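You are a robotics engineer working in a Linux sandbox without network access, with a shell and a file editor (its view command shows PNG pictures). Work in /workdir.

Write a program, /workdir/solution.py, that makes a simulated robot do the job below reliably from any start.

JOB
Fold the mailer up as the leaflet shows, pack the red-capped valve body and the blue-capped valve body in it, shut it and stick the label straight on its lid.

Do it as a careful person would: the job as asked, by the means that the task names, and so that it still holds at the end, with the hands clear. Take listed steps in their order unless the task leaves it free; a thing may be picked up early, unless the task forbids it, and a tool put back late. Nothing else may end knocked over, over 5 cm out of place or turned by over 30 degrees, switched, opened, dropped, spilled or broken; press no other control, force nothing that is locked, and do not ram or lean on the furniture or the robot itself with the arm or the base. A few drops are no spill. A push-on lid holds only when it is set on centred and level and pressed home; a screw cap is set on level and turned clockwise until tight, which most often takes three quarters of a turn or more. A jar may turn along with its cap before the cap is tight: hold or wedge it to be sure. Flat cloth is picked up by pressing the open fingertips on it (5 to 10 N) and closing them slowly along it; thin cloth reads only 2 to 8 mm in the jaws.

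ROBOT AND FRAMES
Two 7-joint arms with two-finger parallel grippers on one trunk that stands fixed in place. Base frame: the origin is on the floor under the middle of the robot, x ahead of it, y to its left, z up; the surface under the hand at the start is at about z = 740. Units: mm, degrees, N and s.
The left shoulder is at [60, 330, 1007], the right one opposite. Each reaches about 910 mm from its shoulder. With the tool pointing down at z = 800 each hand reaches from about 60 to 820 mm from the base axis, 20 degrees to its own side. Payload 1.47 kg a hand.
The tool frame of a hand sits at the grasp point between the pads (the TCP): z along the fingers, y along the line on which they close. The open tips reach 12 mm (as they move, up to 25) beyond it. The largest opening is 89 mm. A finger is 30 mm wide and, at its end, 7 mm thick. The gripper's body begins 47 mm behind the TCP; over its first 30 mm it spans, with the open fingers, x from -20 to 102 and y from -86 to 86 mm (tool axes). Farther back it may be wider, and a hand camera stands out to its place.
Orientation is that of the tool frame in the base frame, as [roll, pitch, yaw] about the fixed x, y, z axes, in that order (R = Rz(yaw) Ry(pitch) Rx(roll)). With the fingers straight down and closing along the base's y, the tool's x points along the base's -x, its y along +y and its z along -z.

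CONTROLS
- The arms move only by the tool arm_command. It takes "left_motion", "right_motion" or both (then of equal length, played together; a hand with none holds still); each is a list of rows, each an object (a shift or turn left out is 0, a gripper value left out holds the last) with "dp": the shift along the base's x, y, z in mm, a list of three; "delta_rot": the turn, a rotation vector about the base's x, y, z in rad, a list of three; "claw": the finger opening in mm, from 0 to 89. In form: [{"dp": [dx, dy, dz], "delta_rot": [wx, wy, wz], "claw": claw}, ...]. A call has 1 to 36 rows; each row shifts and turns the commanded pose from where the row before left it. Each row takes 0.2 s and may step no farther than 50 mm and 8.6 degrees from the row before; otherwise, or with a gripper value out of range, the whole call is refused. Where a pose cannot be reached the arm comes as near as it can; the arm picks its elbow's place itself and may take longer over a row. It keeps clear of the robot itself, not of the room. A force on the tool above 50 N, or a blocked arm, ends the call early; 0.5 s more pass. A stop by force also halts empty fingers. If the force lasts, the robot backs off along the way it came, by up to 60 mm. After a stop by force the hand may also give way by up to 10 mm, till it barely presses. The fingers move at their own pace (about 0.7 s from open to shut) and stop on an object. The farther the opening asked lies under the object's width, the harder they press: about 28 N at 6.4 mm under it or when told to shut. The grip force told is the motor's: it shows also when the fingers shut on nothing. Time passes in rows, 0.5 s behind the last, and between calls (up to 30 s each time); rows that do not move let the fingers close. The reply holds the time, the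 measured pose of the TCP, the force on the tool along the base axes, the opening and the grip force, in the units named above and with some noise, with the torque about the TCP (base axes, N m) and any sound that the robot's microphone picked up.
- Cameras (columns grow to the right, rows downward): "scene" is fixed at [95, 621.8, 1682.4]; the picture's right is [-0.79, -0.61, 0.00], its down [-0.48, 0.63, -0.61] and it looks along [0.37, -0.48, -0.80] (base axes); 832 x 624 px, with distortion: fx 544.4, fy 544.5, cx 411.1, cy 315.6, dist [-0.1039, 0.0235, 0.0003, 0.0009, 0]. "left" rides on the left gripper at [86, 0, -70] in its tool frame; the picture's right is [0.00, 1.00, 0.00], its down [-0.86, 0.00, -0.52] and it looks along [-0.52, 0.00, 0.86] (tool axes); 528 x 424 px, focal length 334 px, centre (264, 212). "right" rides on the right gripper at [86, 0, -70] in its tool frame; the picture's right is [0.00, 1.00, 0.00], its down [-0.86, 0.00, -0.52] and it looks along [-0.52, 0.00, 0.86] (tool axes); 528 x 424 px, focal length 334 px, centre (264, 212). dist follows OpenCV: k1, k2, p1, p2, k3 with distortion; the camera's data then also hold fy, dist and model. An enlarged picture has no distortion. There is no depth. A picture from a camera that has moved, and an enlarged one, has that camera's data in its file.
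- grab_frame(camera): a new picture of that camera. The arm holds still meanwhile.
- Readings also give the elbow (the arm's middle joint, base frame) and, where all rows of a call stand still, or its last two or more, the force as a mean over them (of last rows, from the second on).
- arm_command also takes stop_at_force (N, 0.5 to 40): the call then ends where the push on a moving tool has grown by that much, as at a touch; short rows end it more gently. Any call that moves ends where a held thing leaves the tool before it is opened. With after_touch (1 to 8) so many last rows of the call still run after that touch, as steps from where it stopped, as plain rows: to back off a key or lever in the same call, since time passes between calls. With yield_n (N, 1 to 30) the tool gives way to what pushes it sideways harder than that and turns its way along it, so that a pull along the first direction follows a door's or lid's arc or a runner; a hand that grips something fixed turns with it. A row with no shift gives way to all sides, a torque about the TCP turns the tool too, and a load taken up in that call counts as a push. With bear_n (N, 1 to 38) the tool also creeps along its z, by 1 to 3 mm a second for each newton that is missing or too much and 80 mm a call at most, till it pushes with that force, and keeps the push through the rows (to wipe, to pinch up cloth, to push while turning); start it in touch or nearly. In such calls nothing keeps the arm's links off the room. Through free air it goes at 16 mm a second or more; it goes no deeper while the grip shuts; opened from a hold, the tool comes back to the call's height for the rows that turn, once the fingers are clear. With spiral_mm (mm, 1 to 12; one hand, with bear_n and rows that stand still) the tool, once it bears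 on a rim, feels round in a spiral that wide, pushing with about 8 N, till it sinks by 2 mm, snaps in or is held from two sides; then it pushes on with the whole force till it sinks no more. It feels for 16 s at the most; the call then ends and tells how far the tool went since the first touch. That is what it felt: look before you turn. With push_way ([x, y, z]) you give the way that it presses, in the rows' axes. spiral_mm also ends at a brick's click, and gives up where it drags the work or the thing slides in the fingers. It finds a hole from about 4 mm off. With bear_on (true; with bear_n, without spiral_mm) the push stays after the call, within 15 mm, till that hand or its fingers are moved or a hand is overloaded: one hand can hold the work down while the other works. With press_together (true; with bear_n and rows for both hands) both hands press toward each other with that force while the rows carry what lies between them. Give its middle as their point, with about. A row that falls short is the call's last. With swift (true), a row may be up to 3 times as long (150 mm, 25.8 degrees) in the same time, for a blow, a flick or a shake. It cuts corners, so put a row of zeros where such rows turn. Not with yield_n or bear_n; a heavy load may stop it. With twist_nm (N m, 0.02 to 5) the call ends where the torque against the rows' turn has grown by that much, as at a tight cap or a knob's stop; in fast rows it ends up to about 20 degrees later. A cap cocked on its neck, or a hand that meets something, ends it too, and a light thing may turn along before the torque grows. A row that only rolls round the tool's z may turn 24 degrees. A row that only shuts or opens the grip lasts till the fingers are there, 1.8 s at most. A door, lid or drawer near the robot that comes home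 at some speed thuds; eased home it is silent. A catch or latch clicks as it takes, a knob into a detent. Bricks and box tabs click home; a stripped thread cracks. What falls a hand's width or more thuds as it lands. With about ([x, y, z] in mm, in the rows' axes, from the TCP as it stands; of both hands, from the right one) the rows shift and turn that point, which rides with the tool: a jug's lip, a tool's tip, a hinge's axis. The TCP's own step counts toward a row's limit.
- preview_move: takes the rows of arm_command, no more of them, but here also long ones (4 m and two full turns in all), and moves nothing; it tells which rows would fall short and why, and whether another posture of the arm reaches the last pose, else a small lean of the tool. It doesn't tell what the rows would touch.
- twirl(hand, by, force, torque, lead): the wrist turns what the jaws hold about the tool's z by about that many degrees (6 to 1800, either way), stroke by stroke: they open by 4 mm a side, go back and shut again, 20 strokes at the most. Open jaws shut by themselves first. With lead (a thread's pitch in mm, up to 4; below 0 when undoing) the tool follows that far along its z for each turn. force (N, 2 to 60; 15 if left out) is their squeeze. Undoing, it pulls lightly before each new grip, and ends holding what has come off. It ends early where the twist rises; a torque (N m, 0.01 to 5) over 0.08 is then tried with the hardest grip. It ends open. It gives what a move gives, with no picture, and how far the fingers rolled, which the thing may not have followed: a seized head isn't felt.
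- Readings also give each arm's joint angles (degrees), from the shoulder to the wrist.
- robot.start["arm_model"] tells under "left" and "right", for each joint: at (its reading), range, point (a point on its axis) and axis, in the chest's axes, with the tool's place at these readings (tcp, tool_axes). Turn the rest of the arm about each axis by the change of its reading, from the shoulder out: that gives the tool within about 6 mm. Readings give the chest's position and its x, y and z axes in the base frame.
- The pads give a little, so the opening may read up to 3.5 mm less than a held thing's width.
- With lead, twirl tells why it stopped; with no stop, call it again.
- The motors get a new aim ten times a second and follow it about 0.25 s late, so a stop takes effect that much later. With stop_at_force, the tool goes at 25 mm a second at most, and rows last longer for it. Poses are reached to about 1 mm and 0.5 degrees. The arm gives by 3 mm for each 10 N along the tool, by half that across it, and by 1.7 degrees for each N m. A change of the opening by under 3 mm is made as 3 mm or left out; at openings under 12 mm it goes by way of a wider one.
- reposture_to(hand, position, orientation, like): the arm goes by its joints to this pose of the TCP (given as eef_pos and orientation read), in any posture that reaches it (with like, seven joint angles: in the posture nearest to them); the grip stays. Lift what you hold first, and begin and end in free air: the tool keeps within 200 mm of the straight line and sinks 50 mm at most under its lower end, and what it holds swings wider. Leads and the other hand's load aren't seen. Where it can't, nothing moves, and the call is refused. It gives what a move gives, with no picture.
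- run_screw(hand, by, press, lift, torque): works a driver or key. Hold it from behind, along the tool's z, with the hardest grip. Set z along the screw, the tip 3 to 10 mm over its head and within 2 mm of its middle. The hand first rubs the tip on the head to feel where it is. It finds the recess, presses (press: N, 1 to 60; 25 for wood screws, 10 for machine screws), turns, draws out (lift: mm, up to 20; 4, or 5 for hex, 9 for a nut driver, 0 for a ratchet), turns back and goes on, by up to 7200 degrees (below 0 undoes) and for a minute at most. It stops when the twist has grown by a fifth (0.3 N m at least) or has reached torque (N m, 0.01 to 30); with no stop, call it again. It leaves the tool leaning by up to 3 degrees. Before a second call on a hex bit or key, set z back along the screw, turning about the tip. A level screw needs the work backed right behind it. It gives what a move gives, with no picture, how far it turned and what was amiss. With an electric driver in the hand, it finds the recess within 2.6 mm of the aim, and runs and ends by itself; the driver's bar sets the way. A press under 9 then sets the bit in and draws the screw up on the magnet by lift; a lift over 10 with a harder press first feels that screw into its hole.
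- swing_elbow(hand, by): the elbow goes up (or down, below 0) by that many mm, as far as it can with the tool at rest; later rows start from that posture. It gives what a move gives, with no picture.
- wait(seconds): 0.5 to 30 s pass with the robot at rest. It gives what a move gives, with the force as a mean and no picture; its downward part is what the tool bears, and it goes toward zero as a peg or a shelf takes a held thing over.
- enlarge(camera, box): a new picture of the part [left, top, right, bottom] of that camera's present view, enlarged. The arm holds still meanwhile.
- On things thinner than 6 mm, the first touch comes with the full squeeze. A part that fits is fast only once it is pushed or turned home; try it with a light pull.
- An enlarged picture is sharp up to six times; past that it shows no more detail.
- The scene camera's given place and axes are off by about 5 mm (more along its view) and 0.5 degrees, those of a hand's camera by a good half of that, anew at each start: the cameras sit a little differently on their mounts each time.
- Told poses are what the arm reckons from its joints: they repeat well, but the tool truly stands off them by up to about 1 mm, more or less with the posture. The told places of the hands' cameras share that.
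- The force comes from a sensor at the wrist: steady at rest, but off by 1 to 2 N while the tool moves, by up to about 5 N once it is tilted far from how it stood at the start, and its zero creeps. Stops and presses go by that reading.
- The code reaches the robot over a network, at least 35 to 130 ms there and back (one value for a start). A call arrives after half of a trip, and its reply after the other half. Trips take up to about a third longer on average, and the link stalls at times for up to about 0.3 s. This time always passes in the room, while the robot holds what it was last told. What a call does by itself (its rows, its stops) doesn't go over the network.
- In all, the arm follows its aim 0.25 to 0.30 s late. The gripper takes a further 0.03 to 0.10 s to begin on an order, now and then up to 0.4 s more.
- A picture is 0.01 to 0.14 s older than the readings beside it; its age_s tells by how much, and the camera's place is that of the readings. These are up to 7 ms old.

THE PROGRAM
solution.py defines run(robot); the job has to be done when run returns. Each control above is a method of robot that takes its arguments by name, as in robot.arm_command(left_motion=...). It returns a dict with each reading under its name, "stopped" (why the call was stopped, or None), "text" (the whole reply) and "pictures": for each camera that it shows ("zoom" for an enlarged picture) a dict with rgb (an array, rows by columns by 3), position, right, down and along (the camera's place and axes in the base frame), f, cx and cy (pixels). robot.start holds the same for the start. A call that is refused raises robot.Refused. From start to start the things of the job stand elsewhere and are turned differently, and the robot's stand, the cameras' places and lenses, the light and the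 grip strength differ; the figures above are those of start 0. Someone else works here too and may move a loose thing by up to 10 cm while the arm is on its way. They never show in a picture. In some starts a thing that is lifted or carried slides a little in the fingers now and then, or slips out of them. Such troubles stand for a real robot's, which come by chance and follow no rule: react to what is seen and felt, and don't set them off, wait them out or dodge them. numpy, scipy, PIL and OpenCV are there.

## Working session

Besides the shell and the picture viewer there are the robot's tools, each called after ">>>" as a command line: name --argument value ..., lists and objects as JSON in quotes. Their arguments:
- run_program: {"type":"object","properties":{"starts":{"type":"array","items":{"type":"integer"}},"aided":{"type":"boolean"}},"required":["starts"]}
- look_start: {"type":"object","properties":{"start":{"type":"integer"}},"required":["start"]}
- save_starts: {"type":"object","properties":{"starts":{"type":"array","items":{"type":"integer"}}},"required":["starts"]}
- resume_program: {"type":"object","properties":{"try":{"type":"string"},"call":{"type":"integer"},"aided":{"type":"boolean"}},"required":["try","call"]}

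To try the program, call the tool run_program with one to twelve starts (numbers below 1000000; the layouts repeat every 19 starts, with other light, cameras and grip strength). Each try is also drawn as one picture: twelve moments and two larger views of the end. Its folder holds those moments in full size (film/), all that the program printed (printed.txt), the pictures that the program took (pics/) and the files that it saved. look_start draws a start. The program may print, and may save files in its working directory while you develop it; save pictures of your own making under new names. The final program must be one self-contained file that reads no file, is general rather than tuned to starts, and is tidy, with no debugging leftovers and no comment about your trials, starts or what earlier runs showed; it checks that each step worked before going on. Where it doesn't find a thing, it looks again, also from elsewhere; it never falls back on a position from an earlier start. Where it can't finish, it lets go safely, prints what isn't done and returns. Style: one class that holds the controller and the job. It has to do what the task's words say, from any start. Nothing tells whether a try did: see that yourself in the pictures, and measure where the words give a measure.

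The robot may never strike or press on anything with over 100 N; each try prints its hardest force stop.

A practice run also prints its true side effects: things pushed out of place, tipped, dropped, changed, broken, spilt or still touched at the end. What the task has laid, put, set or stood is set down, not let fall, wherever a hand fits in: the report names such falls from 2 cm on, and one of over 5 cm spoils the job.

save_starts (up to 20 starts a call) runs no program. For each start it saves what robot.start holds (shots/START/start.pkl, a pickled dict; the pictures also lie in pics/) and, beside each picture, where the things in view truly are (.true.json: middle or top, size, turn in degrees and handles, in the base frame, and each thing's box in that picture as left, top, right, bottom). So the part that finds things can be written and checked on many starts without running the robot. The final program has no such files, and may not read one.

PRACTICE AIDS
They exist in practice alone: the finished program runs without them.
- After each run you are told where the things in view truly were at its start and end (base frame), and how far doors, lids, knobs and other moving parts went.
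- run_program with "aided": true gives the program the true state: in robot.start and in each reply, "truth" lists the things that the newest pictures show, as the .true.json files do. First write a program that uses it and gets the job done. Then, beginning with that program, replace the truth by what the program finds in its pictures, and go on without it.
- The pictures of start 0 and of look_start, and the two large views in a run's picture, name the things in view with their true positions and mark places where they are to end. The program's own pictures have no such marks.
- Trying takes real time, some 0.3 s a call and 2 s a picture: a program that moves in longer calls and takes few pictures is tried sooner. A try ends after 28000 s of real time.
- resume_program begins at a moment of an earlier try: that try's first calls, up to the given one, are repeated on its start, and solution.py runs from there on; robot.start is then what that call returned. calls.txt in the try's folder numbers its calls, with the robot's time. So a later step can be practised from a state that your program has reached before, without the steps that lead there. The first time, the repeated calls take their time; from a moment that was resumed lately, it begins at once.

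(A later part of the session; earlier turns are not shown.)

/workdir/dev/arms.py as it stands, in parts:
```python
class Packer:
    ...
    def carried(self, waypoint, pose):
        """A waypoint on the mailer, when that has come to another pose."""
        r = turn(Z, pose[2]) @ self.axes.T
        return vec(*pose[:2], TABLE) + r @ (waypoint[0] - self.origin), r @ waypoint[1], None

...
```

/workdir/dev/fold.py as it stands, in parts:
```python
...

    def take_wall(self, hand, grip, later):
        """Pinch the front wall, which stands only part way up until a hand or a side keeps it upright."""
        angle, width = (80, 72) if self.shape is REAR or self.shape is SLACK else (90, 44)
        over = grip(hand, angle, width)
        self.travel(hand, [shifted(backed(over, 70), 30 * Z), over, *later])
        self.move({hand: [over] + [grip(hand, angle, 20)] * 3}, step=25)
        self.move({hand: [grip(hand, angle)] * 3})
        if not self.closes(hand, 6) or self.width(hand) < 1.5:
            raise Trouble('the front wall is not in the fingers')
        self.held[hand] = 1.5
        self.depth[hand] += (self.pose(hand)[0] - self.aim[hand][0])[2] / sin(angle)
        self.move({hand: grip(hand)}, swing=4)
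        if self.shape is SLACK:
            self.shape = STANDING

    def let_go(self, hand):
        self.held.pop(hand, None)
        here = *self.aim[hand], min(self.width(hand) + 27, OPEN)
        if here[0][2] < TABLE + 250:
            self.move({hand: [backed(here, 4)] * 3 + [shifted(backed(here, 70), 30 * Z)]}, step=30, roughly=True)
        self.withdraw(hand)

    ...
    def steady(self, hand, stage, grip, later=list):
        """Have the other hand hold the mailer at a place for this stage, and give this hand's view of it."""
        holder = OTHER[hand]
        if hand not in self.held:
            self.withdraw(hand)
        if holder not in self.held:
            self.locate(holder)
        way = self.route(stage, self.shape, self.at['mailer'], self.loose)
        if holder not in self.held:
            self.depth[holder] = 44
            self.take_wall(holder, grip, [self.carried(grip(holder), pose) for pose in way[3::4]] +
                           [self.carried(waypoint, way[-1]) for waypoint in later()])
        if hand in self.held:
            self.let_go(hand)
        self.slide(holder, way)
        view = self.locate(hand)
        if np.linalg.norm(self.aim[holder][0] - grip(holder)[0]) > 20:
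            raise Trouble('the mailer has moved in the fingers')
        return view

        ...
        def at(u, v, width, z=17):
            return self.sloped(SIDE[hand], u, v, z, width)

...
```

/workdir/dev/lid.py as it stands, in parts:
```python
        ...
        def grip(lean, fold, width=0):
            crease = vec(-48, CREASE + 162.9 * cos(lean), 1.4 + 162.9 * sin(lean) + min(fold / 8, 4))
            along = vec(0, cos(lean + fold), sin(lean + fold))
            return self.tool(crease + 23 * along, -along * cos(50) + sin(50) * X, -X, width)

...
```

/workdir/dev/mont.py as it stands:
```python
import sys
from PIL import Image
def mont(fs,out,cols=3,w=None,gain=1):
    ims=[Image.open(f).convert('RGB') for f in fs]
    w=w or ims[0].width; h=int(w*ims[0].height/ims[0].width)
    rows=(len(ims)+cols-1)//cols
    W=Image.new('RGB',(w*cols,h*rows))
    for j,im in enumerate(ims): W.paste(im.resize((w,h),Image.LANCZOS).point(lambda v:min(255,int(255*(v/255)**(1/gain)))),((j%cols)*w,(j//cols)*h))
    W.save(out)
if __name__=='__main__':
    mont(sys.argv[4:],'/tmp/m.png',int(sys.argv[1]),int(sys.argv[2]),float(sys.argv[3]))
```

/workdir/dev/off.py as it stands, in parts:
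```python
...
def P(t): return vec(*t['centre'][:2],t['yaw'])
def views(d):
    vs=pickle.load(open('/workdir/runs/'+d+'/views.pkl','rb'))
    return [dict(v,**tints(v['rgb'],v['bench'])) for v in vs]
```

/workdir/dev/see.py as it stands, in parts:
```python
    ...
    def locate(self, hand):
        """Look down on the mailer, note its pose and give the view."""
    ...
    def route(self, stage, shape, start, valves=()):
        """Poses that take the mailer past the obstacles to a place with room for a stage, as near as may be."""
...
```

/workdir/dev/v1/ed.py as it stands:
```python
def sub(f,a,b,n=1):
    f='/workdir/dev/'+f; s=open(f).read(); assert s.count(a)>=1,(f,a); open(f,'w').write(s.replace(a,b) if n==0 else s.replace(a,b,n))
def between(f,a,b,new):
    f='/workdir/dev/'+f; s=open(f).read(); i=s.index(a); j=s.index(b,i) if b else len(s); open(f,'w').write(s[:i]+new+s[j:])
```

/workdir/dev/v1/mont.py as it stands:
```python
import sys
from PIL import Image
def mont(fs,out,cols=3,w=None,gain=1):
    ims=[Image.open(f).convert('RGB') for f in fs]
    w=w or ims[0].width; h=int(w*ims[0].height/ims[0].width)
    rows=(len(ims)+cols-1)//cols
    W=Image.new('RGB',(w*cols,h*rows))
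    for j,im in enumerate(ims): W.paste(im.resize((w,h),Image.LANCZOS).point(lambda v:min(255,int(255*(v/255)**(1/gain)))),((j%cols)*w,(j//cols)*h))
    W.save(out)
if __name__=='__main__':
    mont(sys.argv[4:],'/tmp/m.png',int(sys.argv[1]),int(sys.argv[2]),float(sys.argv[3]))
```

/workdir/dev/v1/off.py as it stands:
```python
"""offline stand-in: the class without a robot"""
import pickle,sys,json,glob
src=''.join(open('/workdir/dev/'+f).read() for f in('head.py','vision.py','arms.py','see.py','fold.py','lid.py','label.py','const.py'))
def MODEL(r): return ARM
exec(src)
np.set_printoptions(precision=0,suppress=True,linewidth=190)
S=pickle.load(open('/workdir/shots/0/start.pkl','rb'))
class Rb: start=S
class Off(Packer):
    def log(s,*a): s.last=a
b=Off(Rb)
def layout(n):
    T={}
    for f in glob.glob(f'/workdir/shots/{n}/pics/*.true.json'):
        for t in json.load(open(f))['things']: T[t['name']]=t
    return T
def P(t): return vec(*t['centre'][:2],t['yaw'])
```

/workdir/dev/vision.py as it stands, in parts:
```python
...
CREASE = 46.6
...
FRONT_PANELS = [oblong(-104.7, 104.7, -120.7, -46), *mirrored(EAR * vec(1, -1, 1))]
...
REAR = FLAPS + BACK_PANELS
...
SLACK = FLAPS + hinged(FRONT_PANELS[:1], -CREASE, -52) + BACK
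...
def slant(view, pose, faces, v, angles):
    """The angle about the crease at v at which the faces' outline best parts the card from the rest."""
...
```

```bash
cd /workdir && cat dev/vision.py
```

```text
# -------------------------------------------------------------------- shapes, as lists of flat faces

def flat(corners, z=2.5):
    return np.array([(u, v, z) for u, v in corners], float)


def oblong(u0, u1, v0, v1, z=2.5):
    return flat([(u0, v0), (u1, v0), (u1, v1), (u0, v1)], z)


def upright(a, b, top):
    return vec((*a, 0), (*b, 0), (*b, top), (*a, top))


def disc(radius, z):
    return flat([(radius * cos(a), radius * sin(a)) for a in range(0, 360, 20)], z)


def mirrored(*faces):
    return [face * vec(s, 1, 1) for face in faces for s in (-1, 1)]


def hinged(faces, v, angle):
    """Faces turned about the crease that runs across the mailer at v."""
    return [(face - v * Y) @ turn(X, angle).T + v * Y for face in faces]


# The mailer's panels. The front and back creases lie at v = -CREASE and v = CREASE.
CREASE = 46.6
FLOOR = oblong(-108, 108, -CREASE, CREASE)
FLAP = flat([(108, -47.5), (183.5, -47.5), (190, -43.5), (262, -40.5),
             (262, 40.5), (190, 43.5), (183.5, 47.5), (108, 47.5)])
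EAR = flat([(104, 49.7), (146.2, 49.7), (146.2, 103.7), (121, 118.7), (104, 118.7)])
WING = flat([(96, 122.5), (112, 126), (129, 134), (146, 146), (162, 161), (162, 173), (153, 182), (96, 202)])
COVER = flat([(-96.5, 121), (96.5, 121), (96.5, 209.5), (91.5, 209.5), (91.5, 258), (85, 272), (71, 277),
              (-71, 277), (-85, 272), (-91.5, 258), (-91.5, 209.5), (-96.5, 209.5)])
BACK_PANELS = [oblong(-104.7, 104.7, 46, 121.4), COVER, *mirrored(WING, EAR)]
FRONT_PANELS = [oblong(-104.7, 104.7, -120.7, -46), *mirrored(EAR * vec(1, -1, 1))]
FLAPS = [FLOOR, *mirrored(FLAP)]
FRONT = upright((-105, -48), (105, -48), 74)
LID = oblong(-96.5, 96.5, 121, 209.5)
BACK = hinged([BACK_PANELS[0], LID], CREASE, 60)
ROLLED = mirrored(upright((111, -47.5), (111, 47.5), 76), oblong(99.5, 111, -44, 44, 77))
WALLS = [FLOOR, FRONT, *ROLLED, upright((-105, 48), (105, 48), 77)]

# How the mailer looks, from flat to shut.
BLANK = FLAPS + BACK_PANELS + FRONT_PANELS
REAR = FLAPS + BACK_PANELS
STANDING = FLAPS + [upright((-146, -48), (146, -48), 74), *BACK]
SLACK = FLAPS + hinged(FRONT_PANELS[:1], -CREASE, -52) + BACK
HALF = [FLOOR, (FLAP - 108 * X) @ turn(Y, 18) + 108 * X, FRONT, *BACK, *ROLLED[::2]]
TRAY = [FLOOR, FRONT, *BACK, *ROLLED]
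AJAR = WALLS + hinged([LID] + hinged([COVER[3:-1]], 209.5, 51), CREASE, 88)
BOX = WALLS + [oblong(-104.7, 104.7, -44, 48, 77)]

# The other things: a valve's four caps, the label on its feeder, the leaflet on its stand.
VALVE = [disc(15, 54), disc(15, 44), oblong(-12, 12, -39, -27, 15), *mirrored(oblong(27, 39, -12, 12, 15))]
LABEL = [oblong(-50, 50, -35, 35, 75)]
FEEDER = [oblong(-60, 60, -35, 107, 75)]
LEAFLET = [vec((-210, 0, 0), (210, 0, 0), (210, 96, 265), (-210, 96, 265))]

# Where along the mailer each valve and the label go, and where the label is held.
VALVES = {'red valve': 43, 'blue valve': -43}
LABEL_U = 20
CORNER = (28, -28)

# Each thing's tint, shape and search step, and the lowest and highest pose at which it is sought.
THINGS = {'mailer': ('card', BLANK, 20, (200, -350, -180), (800, 350, 180)),
          'red valve': ('red', VALVE, 6, (180, -250, -180), (850, 650, 180)),
          'blue valve': ('blue', VALVE, 6, (180, -250, -180), (850, 650, 180)),
          'label': ('paper', LABEL, 8, (200, -650, -180), (850, -50, 0)),
          'leaflet': ('paper', LEAFLET, 16, (500, 200, -125), (1000, 600, -55))}

# For each stage: the room that card and hands take, the points that the bench has to bear,
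# and the ranges of x, y and yaw in which the arms can do it.
FEET = flat([(-108, -40), (108, -40)])
FRONT_ROOM = BLANK + [oblong(-110, 110, -260, 25)]
WING_ROOM = [flat([(0, -100), (205, -65), (310, 100), (310, 270), (0, 170)]),
             flat([(0, 110), (-205, -30), (-205, -65), (0, -100)])]
STAGES = {
    'back wall': (
        BLANK + [flat([(-90, -120), (-215, 225), (-170, 245), (50, 300), (165, 300), (165, 235)])], FEET + 55 * Y,
        [((390, 430), (-80, 100), (-92, -87)), ((345, 385), (0, 200), (-110, -100)),
         ((340, 405), (-160, -110), (-90, -80)), ((430, 450), (-60, 0), (-89, -85))]),
    'sides': (
        mirrored(flat([(0, -110), (300, -105), (300, 80), (190, 125), (0, 150)])), FEET,
        [((430, 560), (-150, 180), (-96, -84))]),
    'tuck': (
        [flat([(205, -65), (205, -30), (90, 160), (-250, 185), (-315, -35), (0, -115)])], FEET,
        [((400, 490), (-50, 160), (-92, -86)), ((440, 570), (60, 160), (-82, -74))]),
    'left wing': (
        mirrored(*WING_ROOM)[::2] + [flat([(0, 0), (-490, -20), (-490, 290), (-170, 250)])], FEET,
        [((380, 490), (-100, 100), (-79, -72)), ((360, 400), (-160, 40), (-88, -80)),
         ((470, 560), (-40, 160), (-68, -60))]),
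    'right wing': (
        WING_ROOM, FEET,
        [((380, 490), (-100, 100), (-108, -101)), ((360, 400), (-40, 160), (-100, -92)),
         ((470, 560), (-160, 40), (-120, -112))]),
    'label': (
        [flat([(-110, -50), (170, -170), (260, -130), (230, -40), (110, 50), (-110, 50)])], FEET,
        [((460, 540), (-60, 120), (-88, -80))])}


# -------------------------------------------------------------------- pictures

# A hand camera's place and line of sight, in tool axes.
EYE, SIGHT = vec(86, 0, -70), vec(-sin(31.1), 0, cos(31.1))


def project(view, points, change=0):
    """Pixels of base-frame points, allowing for the camera's offset on its mount (mm, degrees)."""
    error = view['error'] + change
    tilt = Rotation.from_rotvec(np.radians(error[3:])).as_matrix()
    d = ((points - view['position']) @ view['axes'] - error[:3]) @ tilt
    return view['f'] * d[..., :2] / np.maximum(d[..., 2:], 1) + view['centre']


def sample(image, pixels):
    """The image's values at an array of pixels, and nan outside it."""
    values = map_coordinates(image, [pixels[..., 1].ravel(), pixels[..., 0].ravel()], order=1, cval=np.nan)
    return values.reshape(pixels.shape[:-1])


def bench_colour(rgb):
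    """The logarithm of the bench's colour, from a picture that mostly shows the bench."""
    light = np.log(rgb.reshape(-1, 3)[::7] + np.float32(8))
    light = light[light.mean(1) > np.percentile(light.mean(1), 25)]
    warmth = light[:, 0] - light[:, 2]
    return np.median(light[warmth <= np.median(warmth)], 0)


def tints(rgb, bench):
    """How much each pixel looks like card, paper or a coloured cap, from 0 to 1."""
    light = np.log(cv2.GaussianBlur(rgb.astype('f4'), (0, 0), .7) + 8) - bench
    r, g, b = np.moveaxis(light, 2, 0)
    pale = cv2.morphologyEx(light.min(2), cv2.MORPH_CLOSE, np.ones((5, 5)))
    levels = {'card': np.minimum(r - b - .28, .6 - r + g), 'red': r - g - .5, 'blue': b - r - .45,
              'paper': pale - np.median(pale) - .33}
    return {name: np.clip(.5 + level / .2, 0, 1) for name, level in levels.items()}


def search(views, tint, shape, step, low, high):
    """The pose between low and high at which the shape's outline best parts the tint from the rest, or None."""
    def seen(points):
        return sum(np.nan_to_num(sample(v[tint], project(v, points)), nan=.5) - .5 for v in views)

    span = max(np.abs(face[:, :2]).max() for face in shape)
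    steps = vec(step, step, math.degrees(step / span) * 1.5)
    poses = lattice(zip(low, high), steps)
    poses = poses[seen(posed(np.array([face.mean(0) for face in shape]), poses)).mean(1) > 0]
    if not len(poses):
        return None
    points, _, out = outline(shape, span / 4)
    around = lattice([(-1, 1)] * 3, [.5] * 3)
    for k in 1, .5, .25:
        scores = [(seen(posed(points - k * step * out, part)) - seen(posed(points + k * step * out, part))).sum(1)
                  for part in np.array_split(poses, len(poses) // 2000 + 1)]
        best = poses[np.concatenate(scores).argmax()]
        poses = best + around * steps * k
    return best


def silhouette(view, shape, pose, error=0):
    """A picture that is 1 where the shape shows at this pose."""
    covered = np.zeros(view['rgb'].shape[:2], 'f4')
    for face in shape:
        cv2.fillPoly(covered, [np.rint(16 * project(view, posed(face, pose), error)).astype('i4')], 1, shift=4)
    return covered


def edges(view, tint, shape, pose, within, error):
    """The silhouette's points, their normals in the picture, and the tint's edge beside each (nan if none)."""
    points, along, out = outline(shape, 5)
    at, ahead, beyond = (project(view, posed(p, pose), error) for p in (points, points + along, points + out))
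    normals = (ahead - at) @ vec((0, 1), (-1, 0))
    normals *= (np.sign(((beyond - at) * normals).sum(1)) / np.linalg.norm(normals, axis=1))[:, None]
    covered = silhouette(view, shape, pose, error)
    free = np.max([sample(covered, at + k * normals) for k in (2, within + 1)], 0) < .5
    free &= (points[:, 2] < 100) | (tint != 'card')  # The upright lid sways, so it only counts for what it hides.
    points, at, normals = points[free], at[free], normals[free]
    offsets = np.arange(-within, within + .1, .5)
    across = sample(view[tint], at[:, None] + offsets[:, None] * normals[:, None])
    crisp = (across[:, 0] > .7) & (across[:, -1] < .3)
    shift = np.where(crisp, across.mean(1) * (2 * within + .5) - within - .25, np.nan)
    return points, normals, at + normals * shift[:, None]


def fit(views, tint, shape, pose, calibrate=False):
    """Settle a shape on the tint's edges. Gives its pose, the share of it that matches, and the camera's offset."""
    def misses(s):
        return s[3] + np.concatenate([((project(v, posed(p, s[:3]), s[4:]) - edge) * n).sum(1)
                                      for v, (p, n, edge) in zip(views, found)])

    state = start = np.r_[pose, np.zeros(7)]
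    doubts = np.r_[50, 50, 20, .5, np.maximum(1e-3, calibrate * vec(3, 3, 5, .3, .3, 0))]
    for within in 9, 9, 6, 4, 3, 3:
        found = [edges(v, tint, shape, state[:3], within, state[4:]) for v in views]
        for _ in range(2):
            miss = misses(state)
            slopes = np.nan_to_num([(misses(state + d) - miss) * 100 for d in np.eye(10) / 100])
            weights = np.nan_to_num(.2 / (1 + (3 * miss / within) ** 2))
            state = state - np.linalg.solve(slopes * weights @ slopes.T + np.diag(doubts ** -2.),
                                            slopes * weights @ np.nan_to_num(miss) + (state - start) / doubts ** 2)
    return state[:3], (np.abs(misses(state)) < 2).sum() / max(len(miss), 12), state[4:]


def detect(views, tint, shape, step, low, high, least=.35):
    """The pose of a shape between low and high, or None if less than this share of its outline shows."""
    pose = search(views, tint, shape, step, low, high)
    if pose is None:
        return None
    if shape is VALVE:  # A side cap may hide behind the top one, so take the quarter turn that covers most colour.
        pose = max((pose + yaw * Z for yaw in (0, 90, 180, -90)),
                   key=lambda pose: sum((silhouette(v, shape, pose) * (v[tint] - .5)).sum() for v in views))
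    pose, share, _ = fit(views, tint, shape, pose)
    return pose if share > least else None


def slant(view, pose, faces, v, angles):
    """The angle about the crease at v at which the faces' outline best parts the card from the rest."""
    def contrast(angle):
        points, _, out = outline(hinged(faces, v, angle), 8)
        inner, outer = (sample(view['card'], project(view, posed(points + k * out, pose))) for k in (-4, 4))
        return np.nansum(inner - outer)

    return abs(max(angles, key=contrast))


def bench_edge(views):
    """The x of the bench's front edge, where the colour changes all along a line in both hands' views."""
    xs, ys = np.arange(205, 540, 2), np.arange(100, 560, 6)
    steps = []
    for view, hand in zip(views, HANDS):
        pixels = project(view, np.stack(np.broadcast_arrays(xs[:, None], -SIDE[hand] * ys, TABLE), -1))
        light = np.stack([sample(np.log(c + 8.), pixels) for c in np.moveaxis(view['rgb'], 2, 0)], -1)
        steps.append(np.nanmedian(light[5:] - light[:-5], 1) @ vec((.3, 2), (.3, 0), (.3, -2)))
    steps = np.linalg.norm(steps, axis=2).mean(0)
    return xs[steps.argmax()] + 5 if steps.max() > .06 else xs[0]
```

```bash
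cd /workdir && cat dev/lid.py dev/label.py dev/devtail.py dev/rs dev/e7.py
```

```text
    # ---------------------------------------------------------------- the lid

    def tuck(self):
        """Crease the tuck flap and push the back wall home with it."""
        def grip(lean, fold, width=0):
            crease = vec(-48, CREASE + 162.9 * cos(lean), 1.4 + 162.9 * sin(lean) + min(fold / 8, 4))
            along = vec(0, cos(lean + fold), sin(lean + fold))
            return self.tool(crease + 23 * along, -along * cos(50) + sin(50) * X, -X, width)

        lean = self.lean(self.steady('left', 'tuck', self.corner_grip))
        over, arc, off = grip(lean, 0, 84), [grip(lean, fold) for fold in range(0, 101, 10)], grip(90, 55, 30)
        self.travel('left', [backed(over, 70), over, *arc[2::2]])
        self.move({'left': [over] * 2 + [grip(lean, 0, 25)] * 3 + [arc[0]] * 3}, step=25)
        if not self.closes('left', 6) or self.width('left') < 1.5:
            raise Trouble('the tuck flap is not in the fingers')
        self.move({'left': arc[1:]}, step=14, swing=5)
        self.wait(4)
        self.move({'left': [grip(lean, 80), grip(lean + 8, 60), grip(85, 55), grip(97, 52)]}, step=14)
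        self.shape = AJAR
        self.move({'left': [grip(90, 55)] + [off] * 3 + [backed(off, 70)]}, step=22)
        self.withdraw('left')
        if self.stands_out('left', hinged([oblong(0, 96, 141, 230)], CREASE, 68)):
            self.shape = TRAY
            raise Trouble('the back wall does not stay upright')

    def wing(self, hand):
        """Sweep a wing of the lid forward with one pad and squeeze it against the lid."""
        def at(u, v, width, yaw, z=121):
            along = vec(-s * cos(yaw) * cos(12), -sin(yaw) * cos(12), -sin(12))
            return self.tool((u * s, v, z), along, Z, width, -s)

        s = SIDE[hand]
        self.steady(hand, hand + ' wing', self.corner_grip)
        behind = [at(215, 155, 60, 25, 130), at(140, 150, 60, 25, 108), at(142, 45, 60, 25)]
        forward = [at(140, 21, 60, 25), at(125, 6, 58, 25)]
        inward = [at(108, -1, 56, 25), at(90, -1, 54, 18), at(56, 2, 50, 0)]
        self.travel(hand, [shifted(behind[0], 60 * Z), behind[1], forward[-1], inward[-1]])
        for stroke in behind, forward, inward:
            self.move({hand: stroke}, step=14)
        self.move({hand: [at(56, 48 - width, width, 0) for width in (40, 30, 22, 22)]})
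        self.wait(4)
        away = [at(u, -27, OPEN, 0) for u in (56, 56, 190)]
        self.move({hand: [at(56, -5, 60, 0), *away, at(200, -27, OPEN, 0, 200)]}, step=20)
        self.withdraw(hand)
        if self.stands_out(hand, hinged([WING + 15 * X], CREASE, 90)):
            raise Trouble('the wing still stands out')
        self.slide(OTHER[hand], self.route('tuck' if hand == 'left' else 'label', AJAR, self.at['mailer']))

    def shut(self):
        """Span the lid and its tuck flap with the pads, lead the flap in behind the front wall and press down."""
        def contacts(angle, fold, back, front):
            lid, flap = (vec(0, -sin(a), cos(a)) for a in (angle, angle + fold))
            corner = vec(0, CREASE, 76.2) + 88.1 * lid
            return corner - back * lid - 1.4 * np.cross(X, lid), corner + front * flap - 1.4 * np.cross(X, flap)

        def spanning(*posture):
            a, b = contacts(*posture)
            return self.tool((a + b) / 2, np.cross(X, b - a), -X, np.linalg.norm(b - a))

        def on_lid(angle, back, width, lean=0):
            return self.tool(contacts(angle, 0, back, 0)[0], (0, sin(lean), -cos(lean)), -X, width, 1)

        def upright_at(v, z, width):
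            return self.tool((0, v, z), -Z, -X, width, 1)

        self.release()
        self.locate('right')
        start = upright_at(62, 200, 50)
        self.travel('right', [shifted(start, 40 * Z), start, spanning(50, 117, 30, 42), on_lid(90, 24, 62)])
        self.move({'right': [start, upright_at(57, 172, 48)]}, step=9)
        self.move({'right': [upright_at(52, 156, 42), spanning(2, 115, 14, 30)]}, step=9, swing=5)
        for stroke in ([(angle, 115, 14, 30) for angle in (8, 14, 20)],
                       [(26, 115, 15, 32), (32, 116, 17, 35), (38, 116, 20, 38)],
                       [(angle, fold, 20, 38) for angle, fold in zip((42, 46, 50, 54, 57), (116, 116, 114, 111, 108))]):
            self.move({'right': [spanning(*posture) for posture in stroke]}, step=9, swing=7)
        self.move({'right': [on_lid(59, 20, 54, 30), on_lid(64, 22, 62, 15), on_lid(70, 24, 62)]}, step=7, swing=6)
        self.move({'right': [on_lid(angle, 24, 62) for angle in (76, 82, 88)]}, step=7, swing=6)
        self.move({'right': [STILL] * 8}, bear_n=10)
        self.wait(4)
        self.move({'right': self.lifted('right', 150)}, step=10)
        self.withdraw('right')
        if self.stands_out('right', [upright((-80, -48), (80, -48), 20) + 90 * Z]):
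            raise Trouble('the lid is not down')
        self.shape = BOX

    # ---------------------------------------------------------------- the label

    @staticmethod
    def label_grip(pose, z, slew, width=None):
        """The waypoint of the right hand on the corner of a label that lies at a pose and height."""
        along = vec(-sin(slew) * cos(12), cos(slew) * cos(12), -sin(12))
        r = turn(Z, pose[2]) @ frame(along, np.cross(along, Z))
        return backed((posed(vec((*CORNER, z)), pose)[0], r, width), reach(0))

    def label_place(self):
        return vec(*self.place(LABEL_U, 0, 0)[:2], self.at['mailer'][2])

    def label_seen(self, view, z, droop=np.eye(3)):
        """The pose of the label over the lid, with its corner at a height and the rest turned down about that."""
        shape = [(LABEL[0] - (*CORNER, 75)) @ droop.T + (*CORNER, z)]
        pose = detect([view], 'paper', shape, 6, self.label_place() - 45, self.label_place() + 45, least=.3)
        if pose is None:
            self.slew = None
            raise Trouble('the label is not over the lid')
        return pose

    def laying_plan(self, slew):
        above, down = (self.label_grip(self.label_place(), z, slew) for z in (130, 96))
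        return [above, backed(down, 48)]

    def peel(self):
        """Pinch the label's free corner and lift it off the feeder."""
        def plan(slew):
            grip = self.label_grip(self.at['label'], 75, slew, 26)
            return [backed(grip, 50), grip, *self.laying_plan(slew)]

        def freedom(slew):
            score, path = self.posture('right', plan(slew))
            return min(5, score, 168 - path[0][3])  # An elbow bent farther brings the wrist against the shoulder.

        self.find('right', 'label')
        self.locate('left')
        slew = max((54, 48, 60, 44, 41, 66, 72), key=freedom)
        self.travel('right', plan(slew))
        self.move({'right': [self.label_grip(self.at['label'], 75, slew, w) for w in (26, 26, 0, 0, 0)]}, step=15)
        self.slew = slew
        self.move({'right': self.label_grip(self.at['label'], 90, slew)}, step=4)
        self.move({'right': self.label_grip(self.at['label'], 134, slew)}, step=12)

    def label(self):
        """Line the label up over the lid, lay it on and pin it while the fingers slip out from under it."""
        if self.slew is None:
            self.peel()
        slew, goal, plan = self.slew, self.label_place(), self.laying_plan(self.slew)
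        if self.aim['right'][0][2] > TABLE + 250 or not self.reaches('right', plan):
            self.withdraw('left')
            self.travel('right', [shifted(plan[0], 30 * Z), *plan])
            self.locate('left')
        for _ in range(4):
            self.move({'right': self.label_grip(goal, 130, slew)}, step=20)
            view = self.view('left')
            self.matches(view)
            miss = self.label_place() - self.label_seen(view, 130, turn((cos(slew), sin(slew), 0), -22))
            miss[2] *= abs(miss[2]) > 3  # A drooping label's yaw is seen less well than the grip keeps it.
            if np.abs(miss).max() < 3:
                break
            goal = goal + miss
        self.move({'right': self.label_grip(goal, 112, slew)}, step=6)
        self.move({'right': self.label_grip(goal, 92, slew)}, step=2, stop_at_force=3)
        height = 96 + self.aim['right'][0][2] - self.label_grip(goal, 92, slew)[0][2]
        pin = self.tool((LABEL_U + 76 - height, 6, 98), -Z, -X)
        self.travel('left', [shifted(pin, 80 * Z), pin])
        self.move({'left': pin})
        self.move({'left': [STILL] * 12}, bear_n=8, push_way=[0, 0, -1], bear_on=True)
        self.slew, off = None, self.label_grip(goal, height, slew, 12)
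        self.move({'right': [off] * 3 + [backed(off, 48)]}, step=4)
        self.move({'right': self.lifted('right', 200)})
        self.withdraw('right')

    def rub(self):
        """Press the label on along its length and see that it lies straight within the lid."""
        for u in 6, 36, -32:
            top = self.tool((LABEL_U + u, 0, 86), -Z, -X)
            self.move({'left': [self.lifted('left', 125), shifted(top, 15 * Z), top]}, step=20)
            self.move({'left': [STILL] * 7}, bear_n=8)
        pose = self.label_seen(self.locate('left'), 77)
        self.withdraw('left')
        u, v, _ = self.local(vec(*pose[:2], TABLE))
        askew = pose[2] - self.at['mailer'][2]
        if abs(askew) > 5 or abs(u) > 45 or abs(v - 2) > 9:
            raise Trouble(f'the label lies {askew:.0f} degrees askew and {math.hypot(u - LABEL_U, v):.0f} mm off')

    # ---------------------------------------------------------------- the job

    def clear(self):
        """Take both hands off the work, the one that holds it last. A peeled label stays in the fingers."""
        hands = sorted(HANDS, key=self.held.__contains__)
        self.held.clear()
        if self.shape is STANDING:
            self.shape = SLACK
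        for hand in hands:
            try:
                if hand == 'right' and self.slew is not None:
                    self.withdraw(hand)
                else:
                    self.let_go(hand)
            except (Trouble, self.robot.Refused) as trouble:
                print(f'Trouble in clearing the {hand} hand: {trouble}.')

    def attempt(self, what, step, *args):
        """Do a step, starting it afresh after a trouble. Tells whether it got done."""
        for _ in range(3):
            try:
                step(*args)
                return True
            except (Trouble, self.robot.Refused) as trouble:
                print(f'Trouble in {what}: {trouble}.')
                self.clear()
        return False

    def steps(self):
        return [('finding the things', self.survey),
                ('raising the front wall', self.front_wall),
                ('raising the back wall', self.back_wall),
                *((f'folding the {hand} ears', self.ears, hand) for hand in reversed(HANDS)),
                *((f'rolling the {hand} side over', self.side, hand) for hand in HANDS),
                *((f'packing the {name}', self.pack, name) for name in VALVES),
                ('creasing the tuck flap', self.tuck),
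                *((f'folding the {hand} wing', self.wing, hand) for hand in HANDS),
                ('shutting the lid', self.shut),
                ('laying the label on', self.label),
                ('pressing the label on', self.rub)]

    def run(self):
        steps = self.steps()
        for k, step in enumerate(steps):
            if not self.attempt(*step):
                print('Not done:', ', '.join(what for what, *_ in steps[k:]) + '.')
                return
        print('The mailer is folded, packed, shut and labelled.')


import sys, pickle, traceback
np.set_printoptions(precision=1, suppress=True, linewidth=170)
_fit = fit
DEV = []


def fit(views, tint, shape, pose, calibrate=False):
    r = _fit(views, tint, shape, pose, calibrate)
    if DEV:
        b = DEV[0]; name = {'card': 'mailer', 'red': 'red valve', 'blue': 'blue valve', 'paper': 'label'}[tint]
        b.log('fit', tint, r[0], round(r[1], 2), r[2] if calibrate else '', b.true(name))
    return r


class Dev(Packer):
    T = {}
    verbose = False
    views = []
    focus = (-80, 0, 60)

    def __init__(self, robot):
        self.T = {t['name']: t for t in robot.start.get('truth') or []}
        dev = self
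        class Proxy:
            start = dict(robot.start, arm_model=robot.start.get('arm_model') or ARM)
            def __getattr__(_, k):
                f = getattr(robot, k)
                if k == 'Refused': return f
                def call(**kw):
                    try: r = f(**kw)
                    except robot.Refused as e:
                        dev.log('REFUSED', k, str(e)[:140]); raise
                    if k == 'grab_frame': dev.T.update({t['name']: t for t in r.get('truth') or []})
                    if k == 'preview_move': dev.log('preview', r['text'].split('\n')[0][:150])
                    if k in ('arm_command', 'reposture_to'): dev.note(r)
                    return r
                return call
        super().__init__(Proxy())
        DEV.append(self)

    def log(self, *a):
        print(' '.join(' '.join(map(str, ('%.0f' % self.now['t'], *a))).split()).replace('[ ', '['), file=open('log.txt', 'a'))

    def note(self, r):
        t = [l for l in r['text'].split('\n') if l and not l.startswith(('left_', 'right_', 'chest', 't:', 'left joints', 'right joints'))]
        t = [l[:200] for l in t if 'as was asked' not in l and not l.startswith(('Done', 'Motion done', 'stops so far'))]
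        if t: self.log('!', '|'.join(t))

    def move(self, paths, *a, **k):
        who = sys._getframe(1).f_code.co_name
        try:
            return super().move(paths, *a, **k)
        finally:
            if who not in ('travel', 'withdraw', 'move', 'let_go') and self.axes is not None:
                self.log('.', who, *[self.feel(h) for h in HANDS if h in paths or np.linalg.norm(self.force(h)) > 6])
                if self.verbose and who in self.verbose: self.truth('   ', force=True)
                if self.verbose and who + '+' in self.verbose: self.shot('   ', 130, self.focus)

    def feel(self, hand):
        p, r = self.pose(hand)
        return '%s %s F %s w %s g %.0f' % (hand[0], self.local(p + r[:, 2] * reach(self.now[hand + '_width'])), (self.axes.T @ self.force(hand)).round().astype(int), self.now[hand + '_width'], self.now[hand + '_gripper_force'])

    def truth(self, tag='', box=None, force=False):
        if not self.T and not box: return
        r = self.robot.enlarge(camera='scene', box=box) if box else self.robot.grab_frame(camera='scene')
        seen = {t['name']: t for t in r.get('truth') or []}
        self.T.update(seen)
        m, l = seen.get('mailer'), seen.get('label')
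        self.log(tag, m and '%d,%d,%d/%d/%d' % (*m['centre'], m['yaw'], m['tilt']), ' '.join('%s=%.0f' % (''.join(w[0] for w in n.split()[1:]), t['now']) for n, t in sorted(seen.items()) if 'now' in t and abs(t['now']) > .6 and not (abs(t['now'] - 89.5) < 1 and ('ear' in n or 'outer' in n))),
                 'label %d,%d,%d/%d/%d' % (*l['centre'], l['yaw'], l['tilt']) if l and self.shape is BOX else '')

    def shot(self, tag='', size=170, at=(0, 0, 60)):
        if self.axes is None: return
        c = self.robot.start['pictures'].get('scene') or SCENE
        d = self.place(*at) - np.array(c['position']); z = d @ c['along']
        x, y = c['cx'] + c['f'] * (d @ c['right']) / z, c['cy'] + c['f'] * (d @ c['down']) / z
        self.truth(tag, box=[int(x - size * .67), int(y - size * .5), int(x + size * .67), int(y + size * .5)])

    def view(self, hand):
        view = super().view(hand)
        self.views.append({'shape': self.shape} | {k: np.copy(view[k]) for k in ('rgb', 'error', 'position', 'f', 'centre', 'axes')} | {'hand': hand, 'bench': self.bench[hand], 'at': dict(self.at), 'T': dict(self.T), 't': self.now['t']})
        return view

    def true(self, name):
        t = self.T.get(name.replace(' valve', '-capped valve body'))
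        if not t: return ''
        p = vec(*t['centre'][:2], t['yaw'])
        if 'valve' in name: p[:2] += 11.5 * turn(Z, p[2])[:2, 1]
        return 'true %s' % p + (' z %s tilt %s' % (t['centre'][2], t['tilt']) if t.get('tilt', 0) > 3 else '')

    def clear(self):
        self.log('RETRY', sys.exc_info()[1]); self.shot()
        super().clear()

    def go(self, first=0, last=99, state=None):
        if state:
            self.__dict__.update(pickle.loads(state)); self.shape = globals()[self.shape]; self.lay(self.at['mailer'])
        try:
            for k, (what, step, *args) in list(enumerate(self.steps()))[first:last]:
                self.wait(.5 + k / 100)
                self.log('####', k, what)
                st = {n: getattr(self, n) for n in ('at', 'mount', 'bench', 'depth', 'held', 'loose', 'edge', 'aim', 'slew')}
                st['shape'] = [n for n in ('BLANK', 'REAR', 'SLACK', 'STANDING', 'HALF', 'TRAY', 'AJAR', 'BOX') if globals()[n] is self.shape][0]
                open('state%d.pkl' % k, 'wb').write(pickle.dumps(st))
                if not self.attempt(what, step, *args):
                    self.log('TROUBLE', what); print('NOT DONE', what); break
                self.truth('end')
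        except Exception as e:
            self.log('TROUBLE', what, repr(e), traceback.format_exc()[-400:]); print('TROUBLE', what, repr(e))
            self.shot()
        finally:
            pickle.dump(self.views, open('views.pkl', 'wb'))


def _logged(name):
    def f(self, *a, **k):
        r = getattr(Packer, name)(self, *a, **k)
        self.log(name, *[x for x in a if isinstance(x, str)], r[-1] if name == 'route' else r)
        return r
    setattr(Dev, name, f)


for _n in 'route', 'lean', 'stands_out', 'lifting_style':
    _logged(_n)
#!/bin/bash
# rs run start first last [extra.py]: builds solution.py to resume at a step, prints the call number
cd /workdir; d=runs/$1_start$2
t=$(awk -v k=$3 '$2=="####"&&$3==k{print $1; exit}' $d/log.txt)
awk -v t=$t '$4=="wait" && $2>t-0.6 && $2<t+0.6{print "resume at call", $1-1}' $d/calls.txt | tail -1
python3 - <<P
s=open('$d/state$3.pkl','rb').read()
x=open('dev/$5').read() if '$5' else ''
open('dev/e8.py','w').write('\n\nSTATE=%r\n%s\n\ndef run(robot):\n    b = Dev(robot); b.verbose = "${V:-}".split(); b.go($3, $4, STATE)\n'%(s,x))
P
dev/b e8.py


def run(robot):
    b = Dev(robot); b.go(0, 99)
```

```bash
cd /workdir && ls runs/085_start51/pics/ | grep png; python3 dev/mont.py 3 420 1.3 $(ls runs/085_start51/pics/*.png | tail -6); cat dev/x6.py
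```

```text
190_scene.png
195_left.png
196_zoom.png
204_right.png
210_zoom.png
218_right.png
224_zoom.png
_side = Packer.side
def side(self, hand):
    if not hasattr(self, 'once'):
        self.once = 1
        self.hold_tray(hand)
        raise Trouble('forced')
    _side(self, hand)
Dev.side = side
```

View /tmp/m.png

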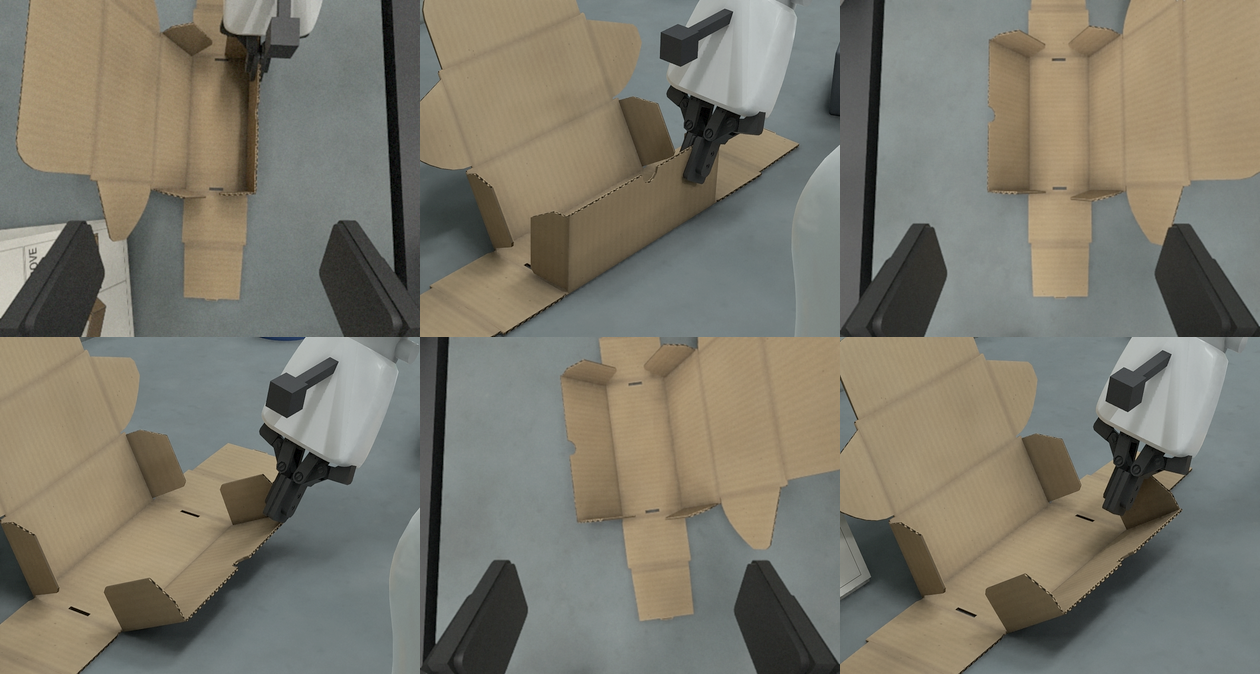

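```bash
cd /workdir && for f in runs/08[234]_start*/log.txt; do awk '$2=="####"{k=$3} k==1&&$2=="end"{print $4,$5}' $f; done | tr '\n' ';'; echo; cat dev/ed.py dev/off.py dev/g
```

```text
fw=57 ;fw=57 ;fw=56 ;fw=57 ;fw=57 ;fw=57 ;fw=57 ;fw=57 ;fw=57 ;fw=57 ;fw=57 ;fw=58 ;fw=58 ;fw=58 ;fw=57 ;fw=58 ;fw=58 ;fw=57 ;fw=58 ;fw=57 ;fw=57 ;fw=58 ;
def sub(f,a,b,n=1):
    f='/workdir/dev/'+f; s=open(f).read(); assert s.count(a)>=1,(f,a); open(f,'w').write(s.replace(a,b) if n==0 else s.replace(a,b,n))
def between(f,a,b,new):
    f='/workdir/dev/'+f; s=open(f).read(); i=s.index(a); j=s.index(b,i) if b else len(s); open(f,'w').write(s[:i]+new+s[j:])
"""offline stand-in: the class without a robot"""
import pickle,sys,json,glob
exec(''.join(open('/workdir/dev/'+f).read() for f in('head.py','vision.py','arms.py','see.py','fold.py','lid.py','label.py','const.py')))
np.set_printoptions(precision=1,suppress=True,linewidth=190)
S=pickle.load(open('/workdir/shots/0/start.pkl','rb'))
class Rb: start=dict(S,arm_model=ARM)
b=Packer(Rb)
def layout(n):
    T={}
    for f in glob.glob(f'/workdir/shots/{n}/pics/*.true.json'):
        for t in json.load(open(f))['things']: T[t['name']]=t
    return T
def P(t): return vec(*t['centre'][:2],t['yaw'])
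def views(d):
    vs=pickle.load(open('/workdir/runs/'+d+'/views.pkl','rb'))
    return [dict(v,**tints(v['rgb'],v['bench'])) for v in vs]
#!/bin/bash
PYTHONPATH=/workdir/dev:$PYTHONPATH python3 "$@"
```

```bash
cd /workdir && cat > /tmp/t.py <<'E'
from off import *
import os
for d in ['085_start51']+[os.path.basename(x) for x in sorted(glob.glob('runs/084_start*'))]:
    out=[]
    for v in views(d):
        sh=v['shape']
        isrear=len(sh)==len(REAR) and all(np.allclose(a,c) if a.shape==c.shape else False for a,c in zip(sh,REAR))
        isslack=len(sh)==len(SLACK) and all(np.allclose(a,c) if a.shape==c.shape else False for a,c in zip(sh,SLACK))
        if not(isrear or isslack): continue
        m=v['T']['mailer']; pose=P(m)
        out.append((v['hand'][0],round(v['t']),slant(v,pose,FRONT_PANELS[:1],-CREASE,range(-90,-29,2)), v['T'].get('mailer front wall',{}).get('now')))
    print(d,out)
E
dev/g /tmp/t.py
```

```text
085_start51 [('r', 274, 44, 46.8), ('r', 291, 32, 28.0)]
084_start49 []
084_start50 [('l', 154, 54, 58.0), ('l', 160, 54, 58.0), ('r', 178, 86, 88.9)]
084_start51 [('l', 119, 54, 57.1), ('l', 125, 54, 57.1), ('r', 139, 86, 90.0)]
084_start52 [('l', 128, 56, 58.4), ('l', 133, 56, 58.4), ('r', 147, 86, 89.4)]
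084_start53 [('l', 140, 52, 56.8), ('l', 146, 52, 56.8), ('r', 161, 86, 89.3)]
084_start54 []
084_start55 [('l', 141, 52, 57.0), ('l', 147, 52, 57.0), ('r', 164, 86, 89.2)]
084_start56 [('l', 102, 52, 57.9), ('l', 107, 52, 57.9), ('r', 121, 90, 90.7)]
```

```bash
cd /workdir/dev && PYTHONPATH=. python3 - <<'E'
from ed import *
sub('fold.py',"def take_wall(self, hand, grip, later):","def take_wall(self, hand, view, grip, later):")
sub('fold.py',"""        angle, width = (80, 72) if self.shape is REAR or self.shape is SLACK else (90, 44)
""","""        angle, width = 90, 44
        if self.shape is REAR or self.shape is SLACK:
            stands = slant(view, self.at['mailer'], FRONT_PANELS[:1], -CREASE, range(-90, -29, 2))
            angle, width = np.interp(stands, (30, 52), (50, 80)), 72
""")
between('fold.py',"        if holder not in self.held:\n            self.locate(holder)","        if hand in self.held:\n            self.let_go(hand)","""        view = None if holder in self.held else self.locate(holder)
        way = self.route(stage, self.shape, self.at['mailer'], self.loose)
        if view:
            self.depth[holder] = 44
            self.take_wall(holder, view, grip, [self.carried(grip(holder), pose) for pose in way[3::4]] +
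                           [self.carried(waypoint, way[-1]) for waypoint in later()])
""")
sub('vision.py',"-CREASE, -52)","-CREASE, -46)")
E
cd .. && dev/rs 084 51 5 7 x6.py
```

```text
resume at call 157
```

>>> resume_program --try "084_start51" --call 157 --aided true

```text
start 51: the program ran to its end; ended at 393 s after 75 calls; force stops 0; side effects: fo box front is still touched; picture: runs/086_start51/film.png
truly, at the start (base frame, mm): mailer middle [360.0, -38.0, 741.0], turned -115.0 degrees; red-capped valve body middle [324.0, 338.0, 767.0], turned 155.0 degrees; mailer inside top [364.0, -40.0, 743.0], turned -115.0 degrees; blue-capped valve body middle [398.0, 478.0, 767.0], turned 72.0 degrees; mailer back wall middle [436.0, -74.0, 741.0], turned to -0.0 degrees (shut 90.0, open 0.0); mailer lid middle [511.0, -109.0, 741.0], turned to -0.0 degrees (shut 90.0, open 0.0); mailer right back ear middle [382.0, -187.0, 741.0], turned to 0.0 degrees (shut 90.0, open 0.0); mailer right lid wing middle [457.0, -220.0, 741.0], turned to 0.0 degrees (shut 90.0, open 0.0); mailer tuck flap middle [582.0, -142.0, 741.0], turned to -0.0 degrees (shut 90.0, open 0.0); mailer left back ear middle [488.0, 41.0, 741.0], turned to 0.0 degrees (shut 90.0, open 0.0); mailer left lid wing middle [562.0, 4.0, 741.0], turned to 0.0 degrees (shut 90.0, open 0.0); mailer left inner wall middle [456.0, 167.0, 741.0], turned to 0.0 degrees (shut 90.0, open 0.0); mailer left outer wall middle [422.0, 94.0, 741.0], turned to -0.0 degrees (shut 90.0, open 0.0); mailer front wall middle [284.0, -3.0, 741.0], turned to -0.0 degrees (shut 90.0, open 0.0); label feeder middle [372.0, -323.0, 777.0], turned -68.0 degrees; mailer left wall top middle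 [439.0, 131.0, 741.0], turned to 0.0 degrees (shut 90.0, open 0.0)
truly, at the end (base frame, mm): mailer middle [462.0, 99.0, 741.0], turned -90.0 degrees; red-capped valve body middle [305.0, 472.0, 767.0], turned 156.0 degrees; mailer inside top [466.0, 99.0, 743.0], turned -90.0 degrees; blue-capped valve body middle [398.0, 478.0, 767.0], turned 72.0 degrees; mailer left front ear middle [436.0, 204.0, 777.0], turned to 89.4 degrees (shut 90.0, open 0.0); mailer right wall top middle [462.0, -6.0, 817.0], turned to 80.2 degrees (shut 90.0, open 0.0); mailer left wall top middle [462.0, 204.0, 817.0], turned to 80.7 degrees (shut 90.0, open 0.0); mailer left inner wall middle [462.0, 200.0, 781.0], turned to 98.6 degrees (shut 90.0, open 0.0); mailer left outer wall middle [462.0, 207.0, 779.0], turned to 89.7 degrees (shut 90.0, open 0.0); mailer front wall middle [415.0, 99.0, 779.0], turned to 89.9 degrees (shut 90.0, open 0.0); mailer right inner wall middle [462.0, -2.0, 781.0], turned to 99.1 degrees (shut 90.0, open 0.0); mailer right outer wall middle [462.0, -10.0, 779.0], turned to 89.7 degrees (shut 90.0, open 0.0); mailer right front ear middle [436.0, -6.0, 777.0], turned to 89.4 degrees (shut 90.0, open 0.0); mailer right back ear middle [507.0, -6.0, 783.0], turned to 89.3 degrees (shut 90.0, open 0.0); mailer left back ear middle [507.0, 204.0, 783.0], turned to 89.3 degrees (shut 90.0, open 0.0); mailer right lid wing middle [562.0, -25.0, 847.0], turned to 0.1 degrees (shut 90.0, open 0.0)
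truly, parts that move: mailer back wall turns from 90 (shut) to 0 (open) degrees: -0 at the start, -0 to 62.6 on the way, 62.2 at the end; mailer lid turns from 90 (shut) to 0 (open) degrees: -0 at the start, -0 to 1.7 on the way, 1.7 at the end; mailer right back ear turns from 90 (shut) to 0 (open) degrees: 0 at the start, 0 to 90 on the way, 89.3 at the end; mailer right lid wing turns from 90 (shut) to 0 (open) degrees: 0 at the start, 0 to 0.1 on the way, 0.1 at the end; mailer tuck flap turns from 90 (shut) to 0 (open) degrees: -0 at the start, -0 to 0.1 on the way, 0.1 at the end; mailer left back ear turns from 90 (shut) to 0 (open) degrees: 0 at the start, 0 to 89.9 on the way, 89.3 at the end; mailer left lid wing turns from 90 (shut) to 0 (open) degrees: 0 at the start, 0 to 0 on the way, 0 at the end; mailer left inner wall turns from 90 (shut) to 0 (open) degrees: 0 at the start, -0.1 to 109.6 on the way, 98.6 at the end
Trouble in rolling the left side over: forced.
```

```bash
cd /workdir && W=130 N=60 dev/ps 51 5 6
```

```text
258 #### 5 rolling the left side over
260 route sides [444. 100.5 -92.9]
263 fit card [443.5 100.6 -92.6] 0.5 true [443. 100. -93.]
263 RETRY forced
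263 443,100,742/-93/0 bw=60 fw=89 lbe=78 lfe=85 l=2 rbe=74 rfe=87
276 fit card [436.6 98.5 -90.9] 0.07 true [463. 101. -90.]
276 fit card [462.4 99.1 -90.2] 0.62 true [463. 101. -90.]
276 route sides [462.4 99.1 -90.2]
282 . take_wall r [59.7 -60.4 42.8] F [1 1 -1] w 20.5 g 0
284 . take_wall r [59.4 -58.7 46.5] F [1 2 4] w 3.2 g 25
285 . take_wall r [59.9 -46.2 49.4] F [1 1 0] w 3.2 g 24
289 fit card [462.3 98.7 -90.1] 0.49 true [463. 99. -90.]
295 . side r [104.8 -45. 70.5] F [1 2 2] w 3.2 g 25
297 . side l [-172.4 -12.2 185. ] F [0 0 0] w 0.0 g 20
301 . side l [-194.8 -11.5 80.6] F [0 0 0] w 0.0 g 22 r [58.8 -46.5 49.4] F [2 0 1] w 3.2 g 25
304 . side l [-61.4 -11.3 60.1] F [1 0 7] w 0.0 g 22
310 . side l [-214.9 -12.4 200.6] F [0 0 0] w 0.0 g 19
319 . lock_side l [-105.5 0.3 79. ] F [0 0 0] w 80.3 g 0
321 . lock_side l [-83.3 4.3 43.6] F [0 0 1] w 55.0 g 0
324 . lock_side l [-105.6 4.3 32.3] F [1 1 0] w 11.2 g 10
326 . closes l [-106.1 4.6 32.3] F [2 -1 0] w 9.3 g 11
326 ! heard: click
328 . lock_side l [-103.7 4.1 99.1] F [0 0 0] w 33.6 g 0
328 . lock_side l [-103.8 4.2 106.4] F [0 0 0] w 33.6 g 0
328 end 462,99,741/-90/0 bw=62 fw=90 liw=99 lwt=80 rbe=74 rfe=87 row=18
330 #### 6 rolling the right side over
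336 fit card [462.1 98. -89.8] 0.45 true [462. 99. -90.]
336 route sides [462.1 98. -89.8]
342 . take_wall l [-60.4 -47.1 45.1] F [0 0 0] w 19.5 g 0
343 . take_wall l [-60.1 -46.4 45.4] F [0 0 0] w 3.2 g 25
344 . take_wall l [-60.1 -46.4 45.4] F [0 0 0] w 3.2 g 25
354 fit card [462.8 97.6 -90.1] 0.61 true [462. 99. -90.]
361 . side l [-103.3 -47.3 67.1] F [0 0 1] w 2.9 g 25
363 . side r [172.3 -12.2 184.3] F [1 1 -1] w 0.0 g 23
366 . side l [-60.7 -47.5 45.9] F [-1 0 2] w 2.9 g 25 r [194.5 -11.8 80.9] F [2 1 -1] w 0.0 g 22
370 . side r [60.3 -13. 59.7] F [0 0 4] w 0.0 g 22
375 . side r [215.3 -12.2 200.3] F [2 1 -1] w 0.0 g 23
385 . lock_side r [105.3 -0.4 79. ] F [1 1 0] w 80.3 g 0
387 . lock_side r [83.7 3.9 43.4] F [1 0 0] w 54.7 g 0
390 . lock_side r [105.6 4.8 32.9] F [-2 0 2] w 9.3 g 7
390 ! heard: click
392 . lock_side r [103.3 4.2 99.2] F [1 0 -1] w 33.9 g 0
393 . lock_side r [103.9 3.7 106.8] F [1 0 -1] w 33.6 g 0
393 end 462,99,742/-90/0 fw=90 liw=99 lwt=81 riw=99 rwt=80
```

```bash
cd /workdir && dev/b e7.py
```

```text
(no output)
```

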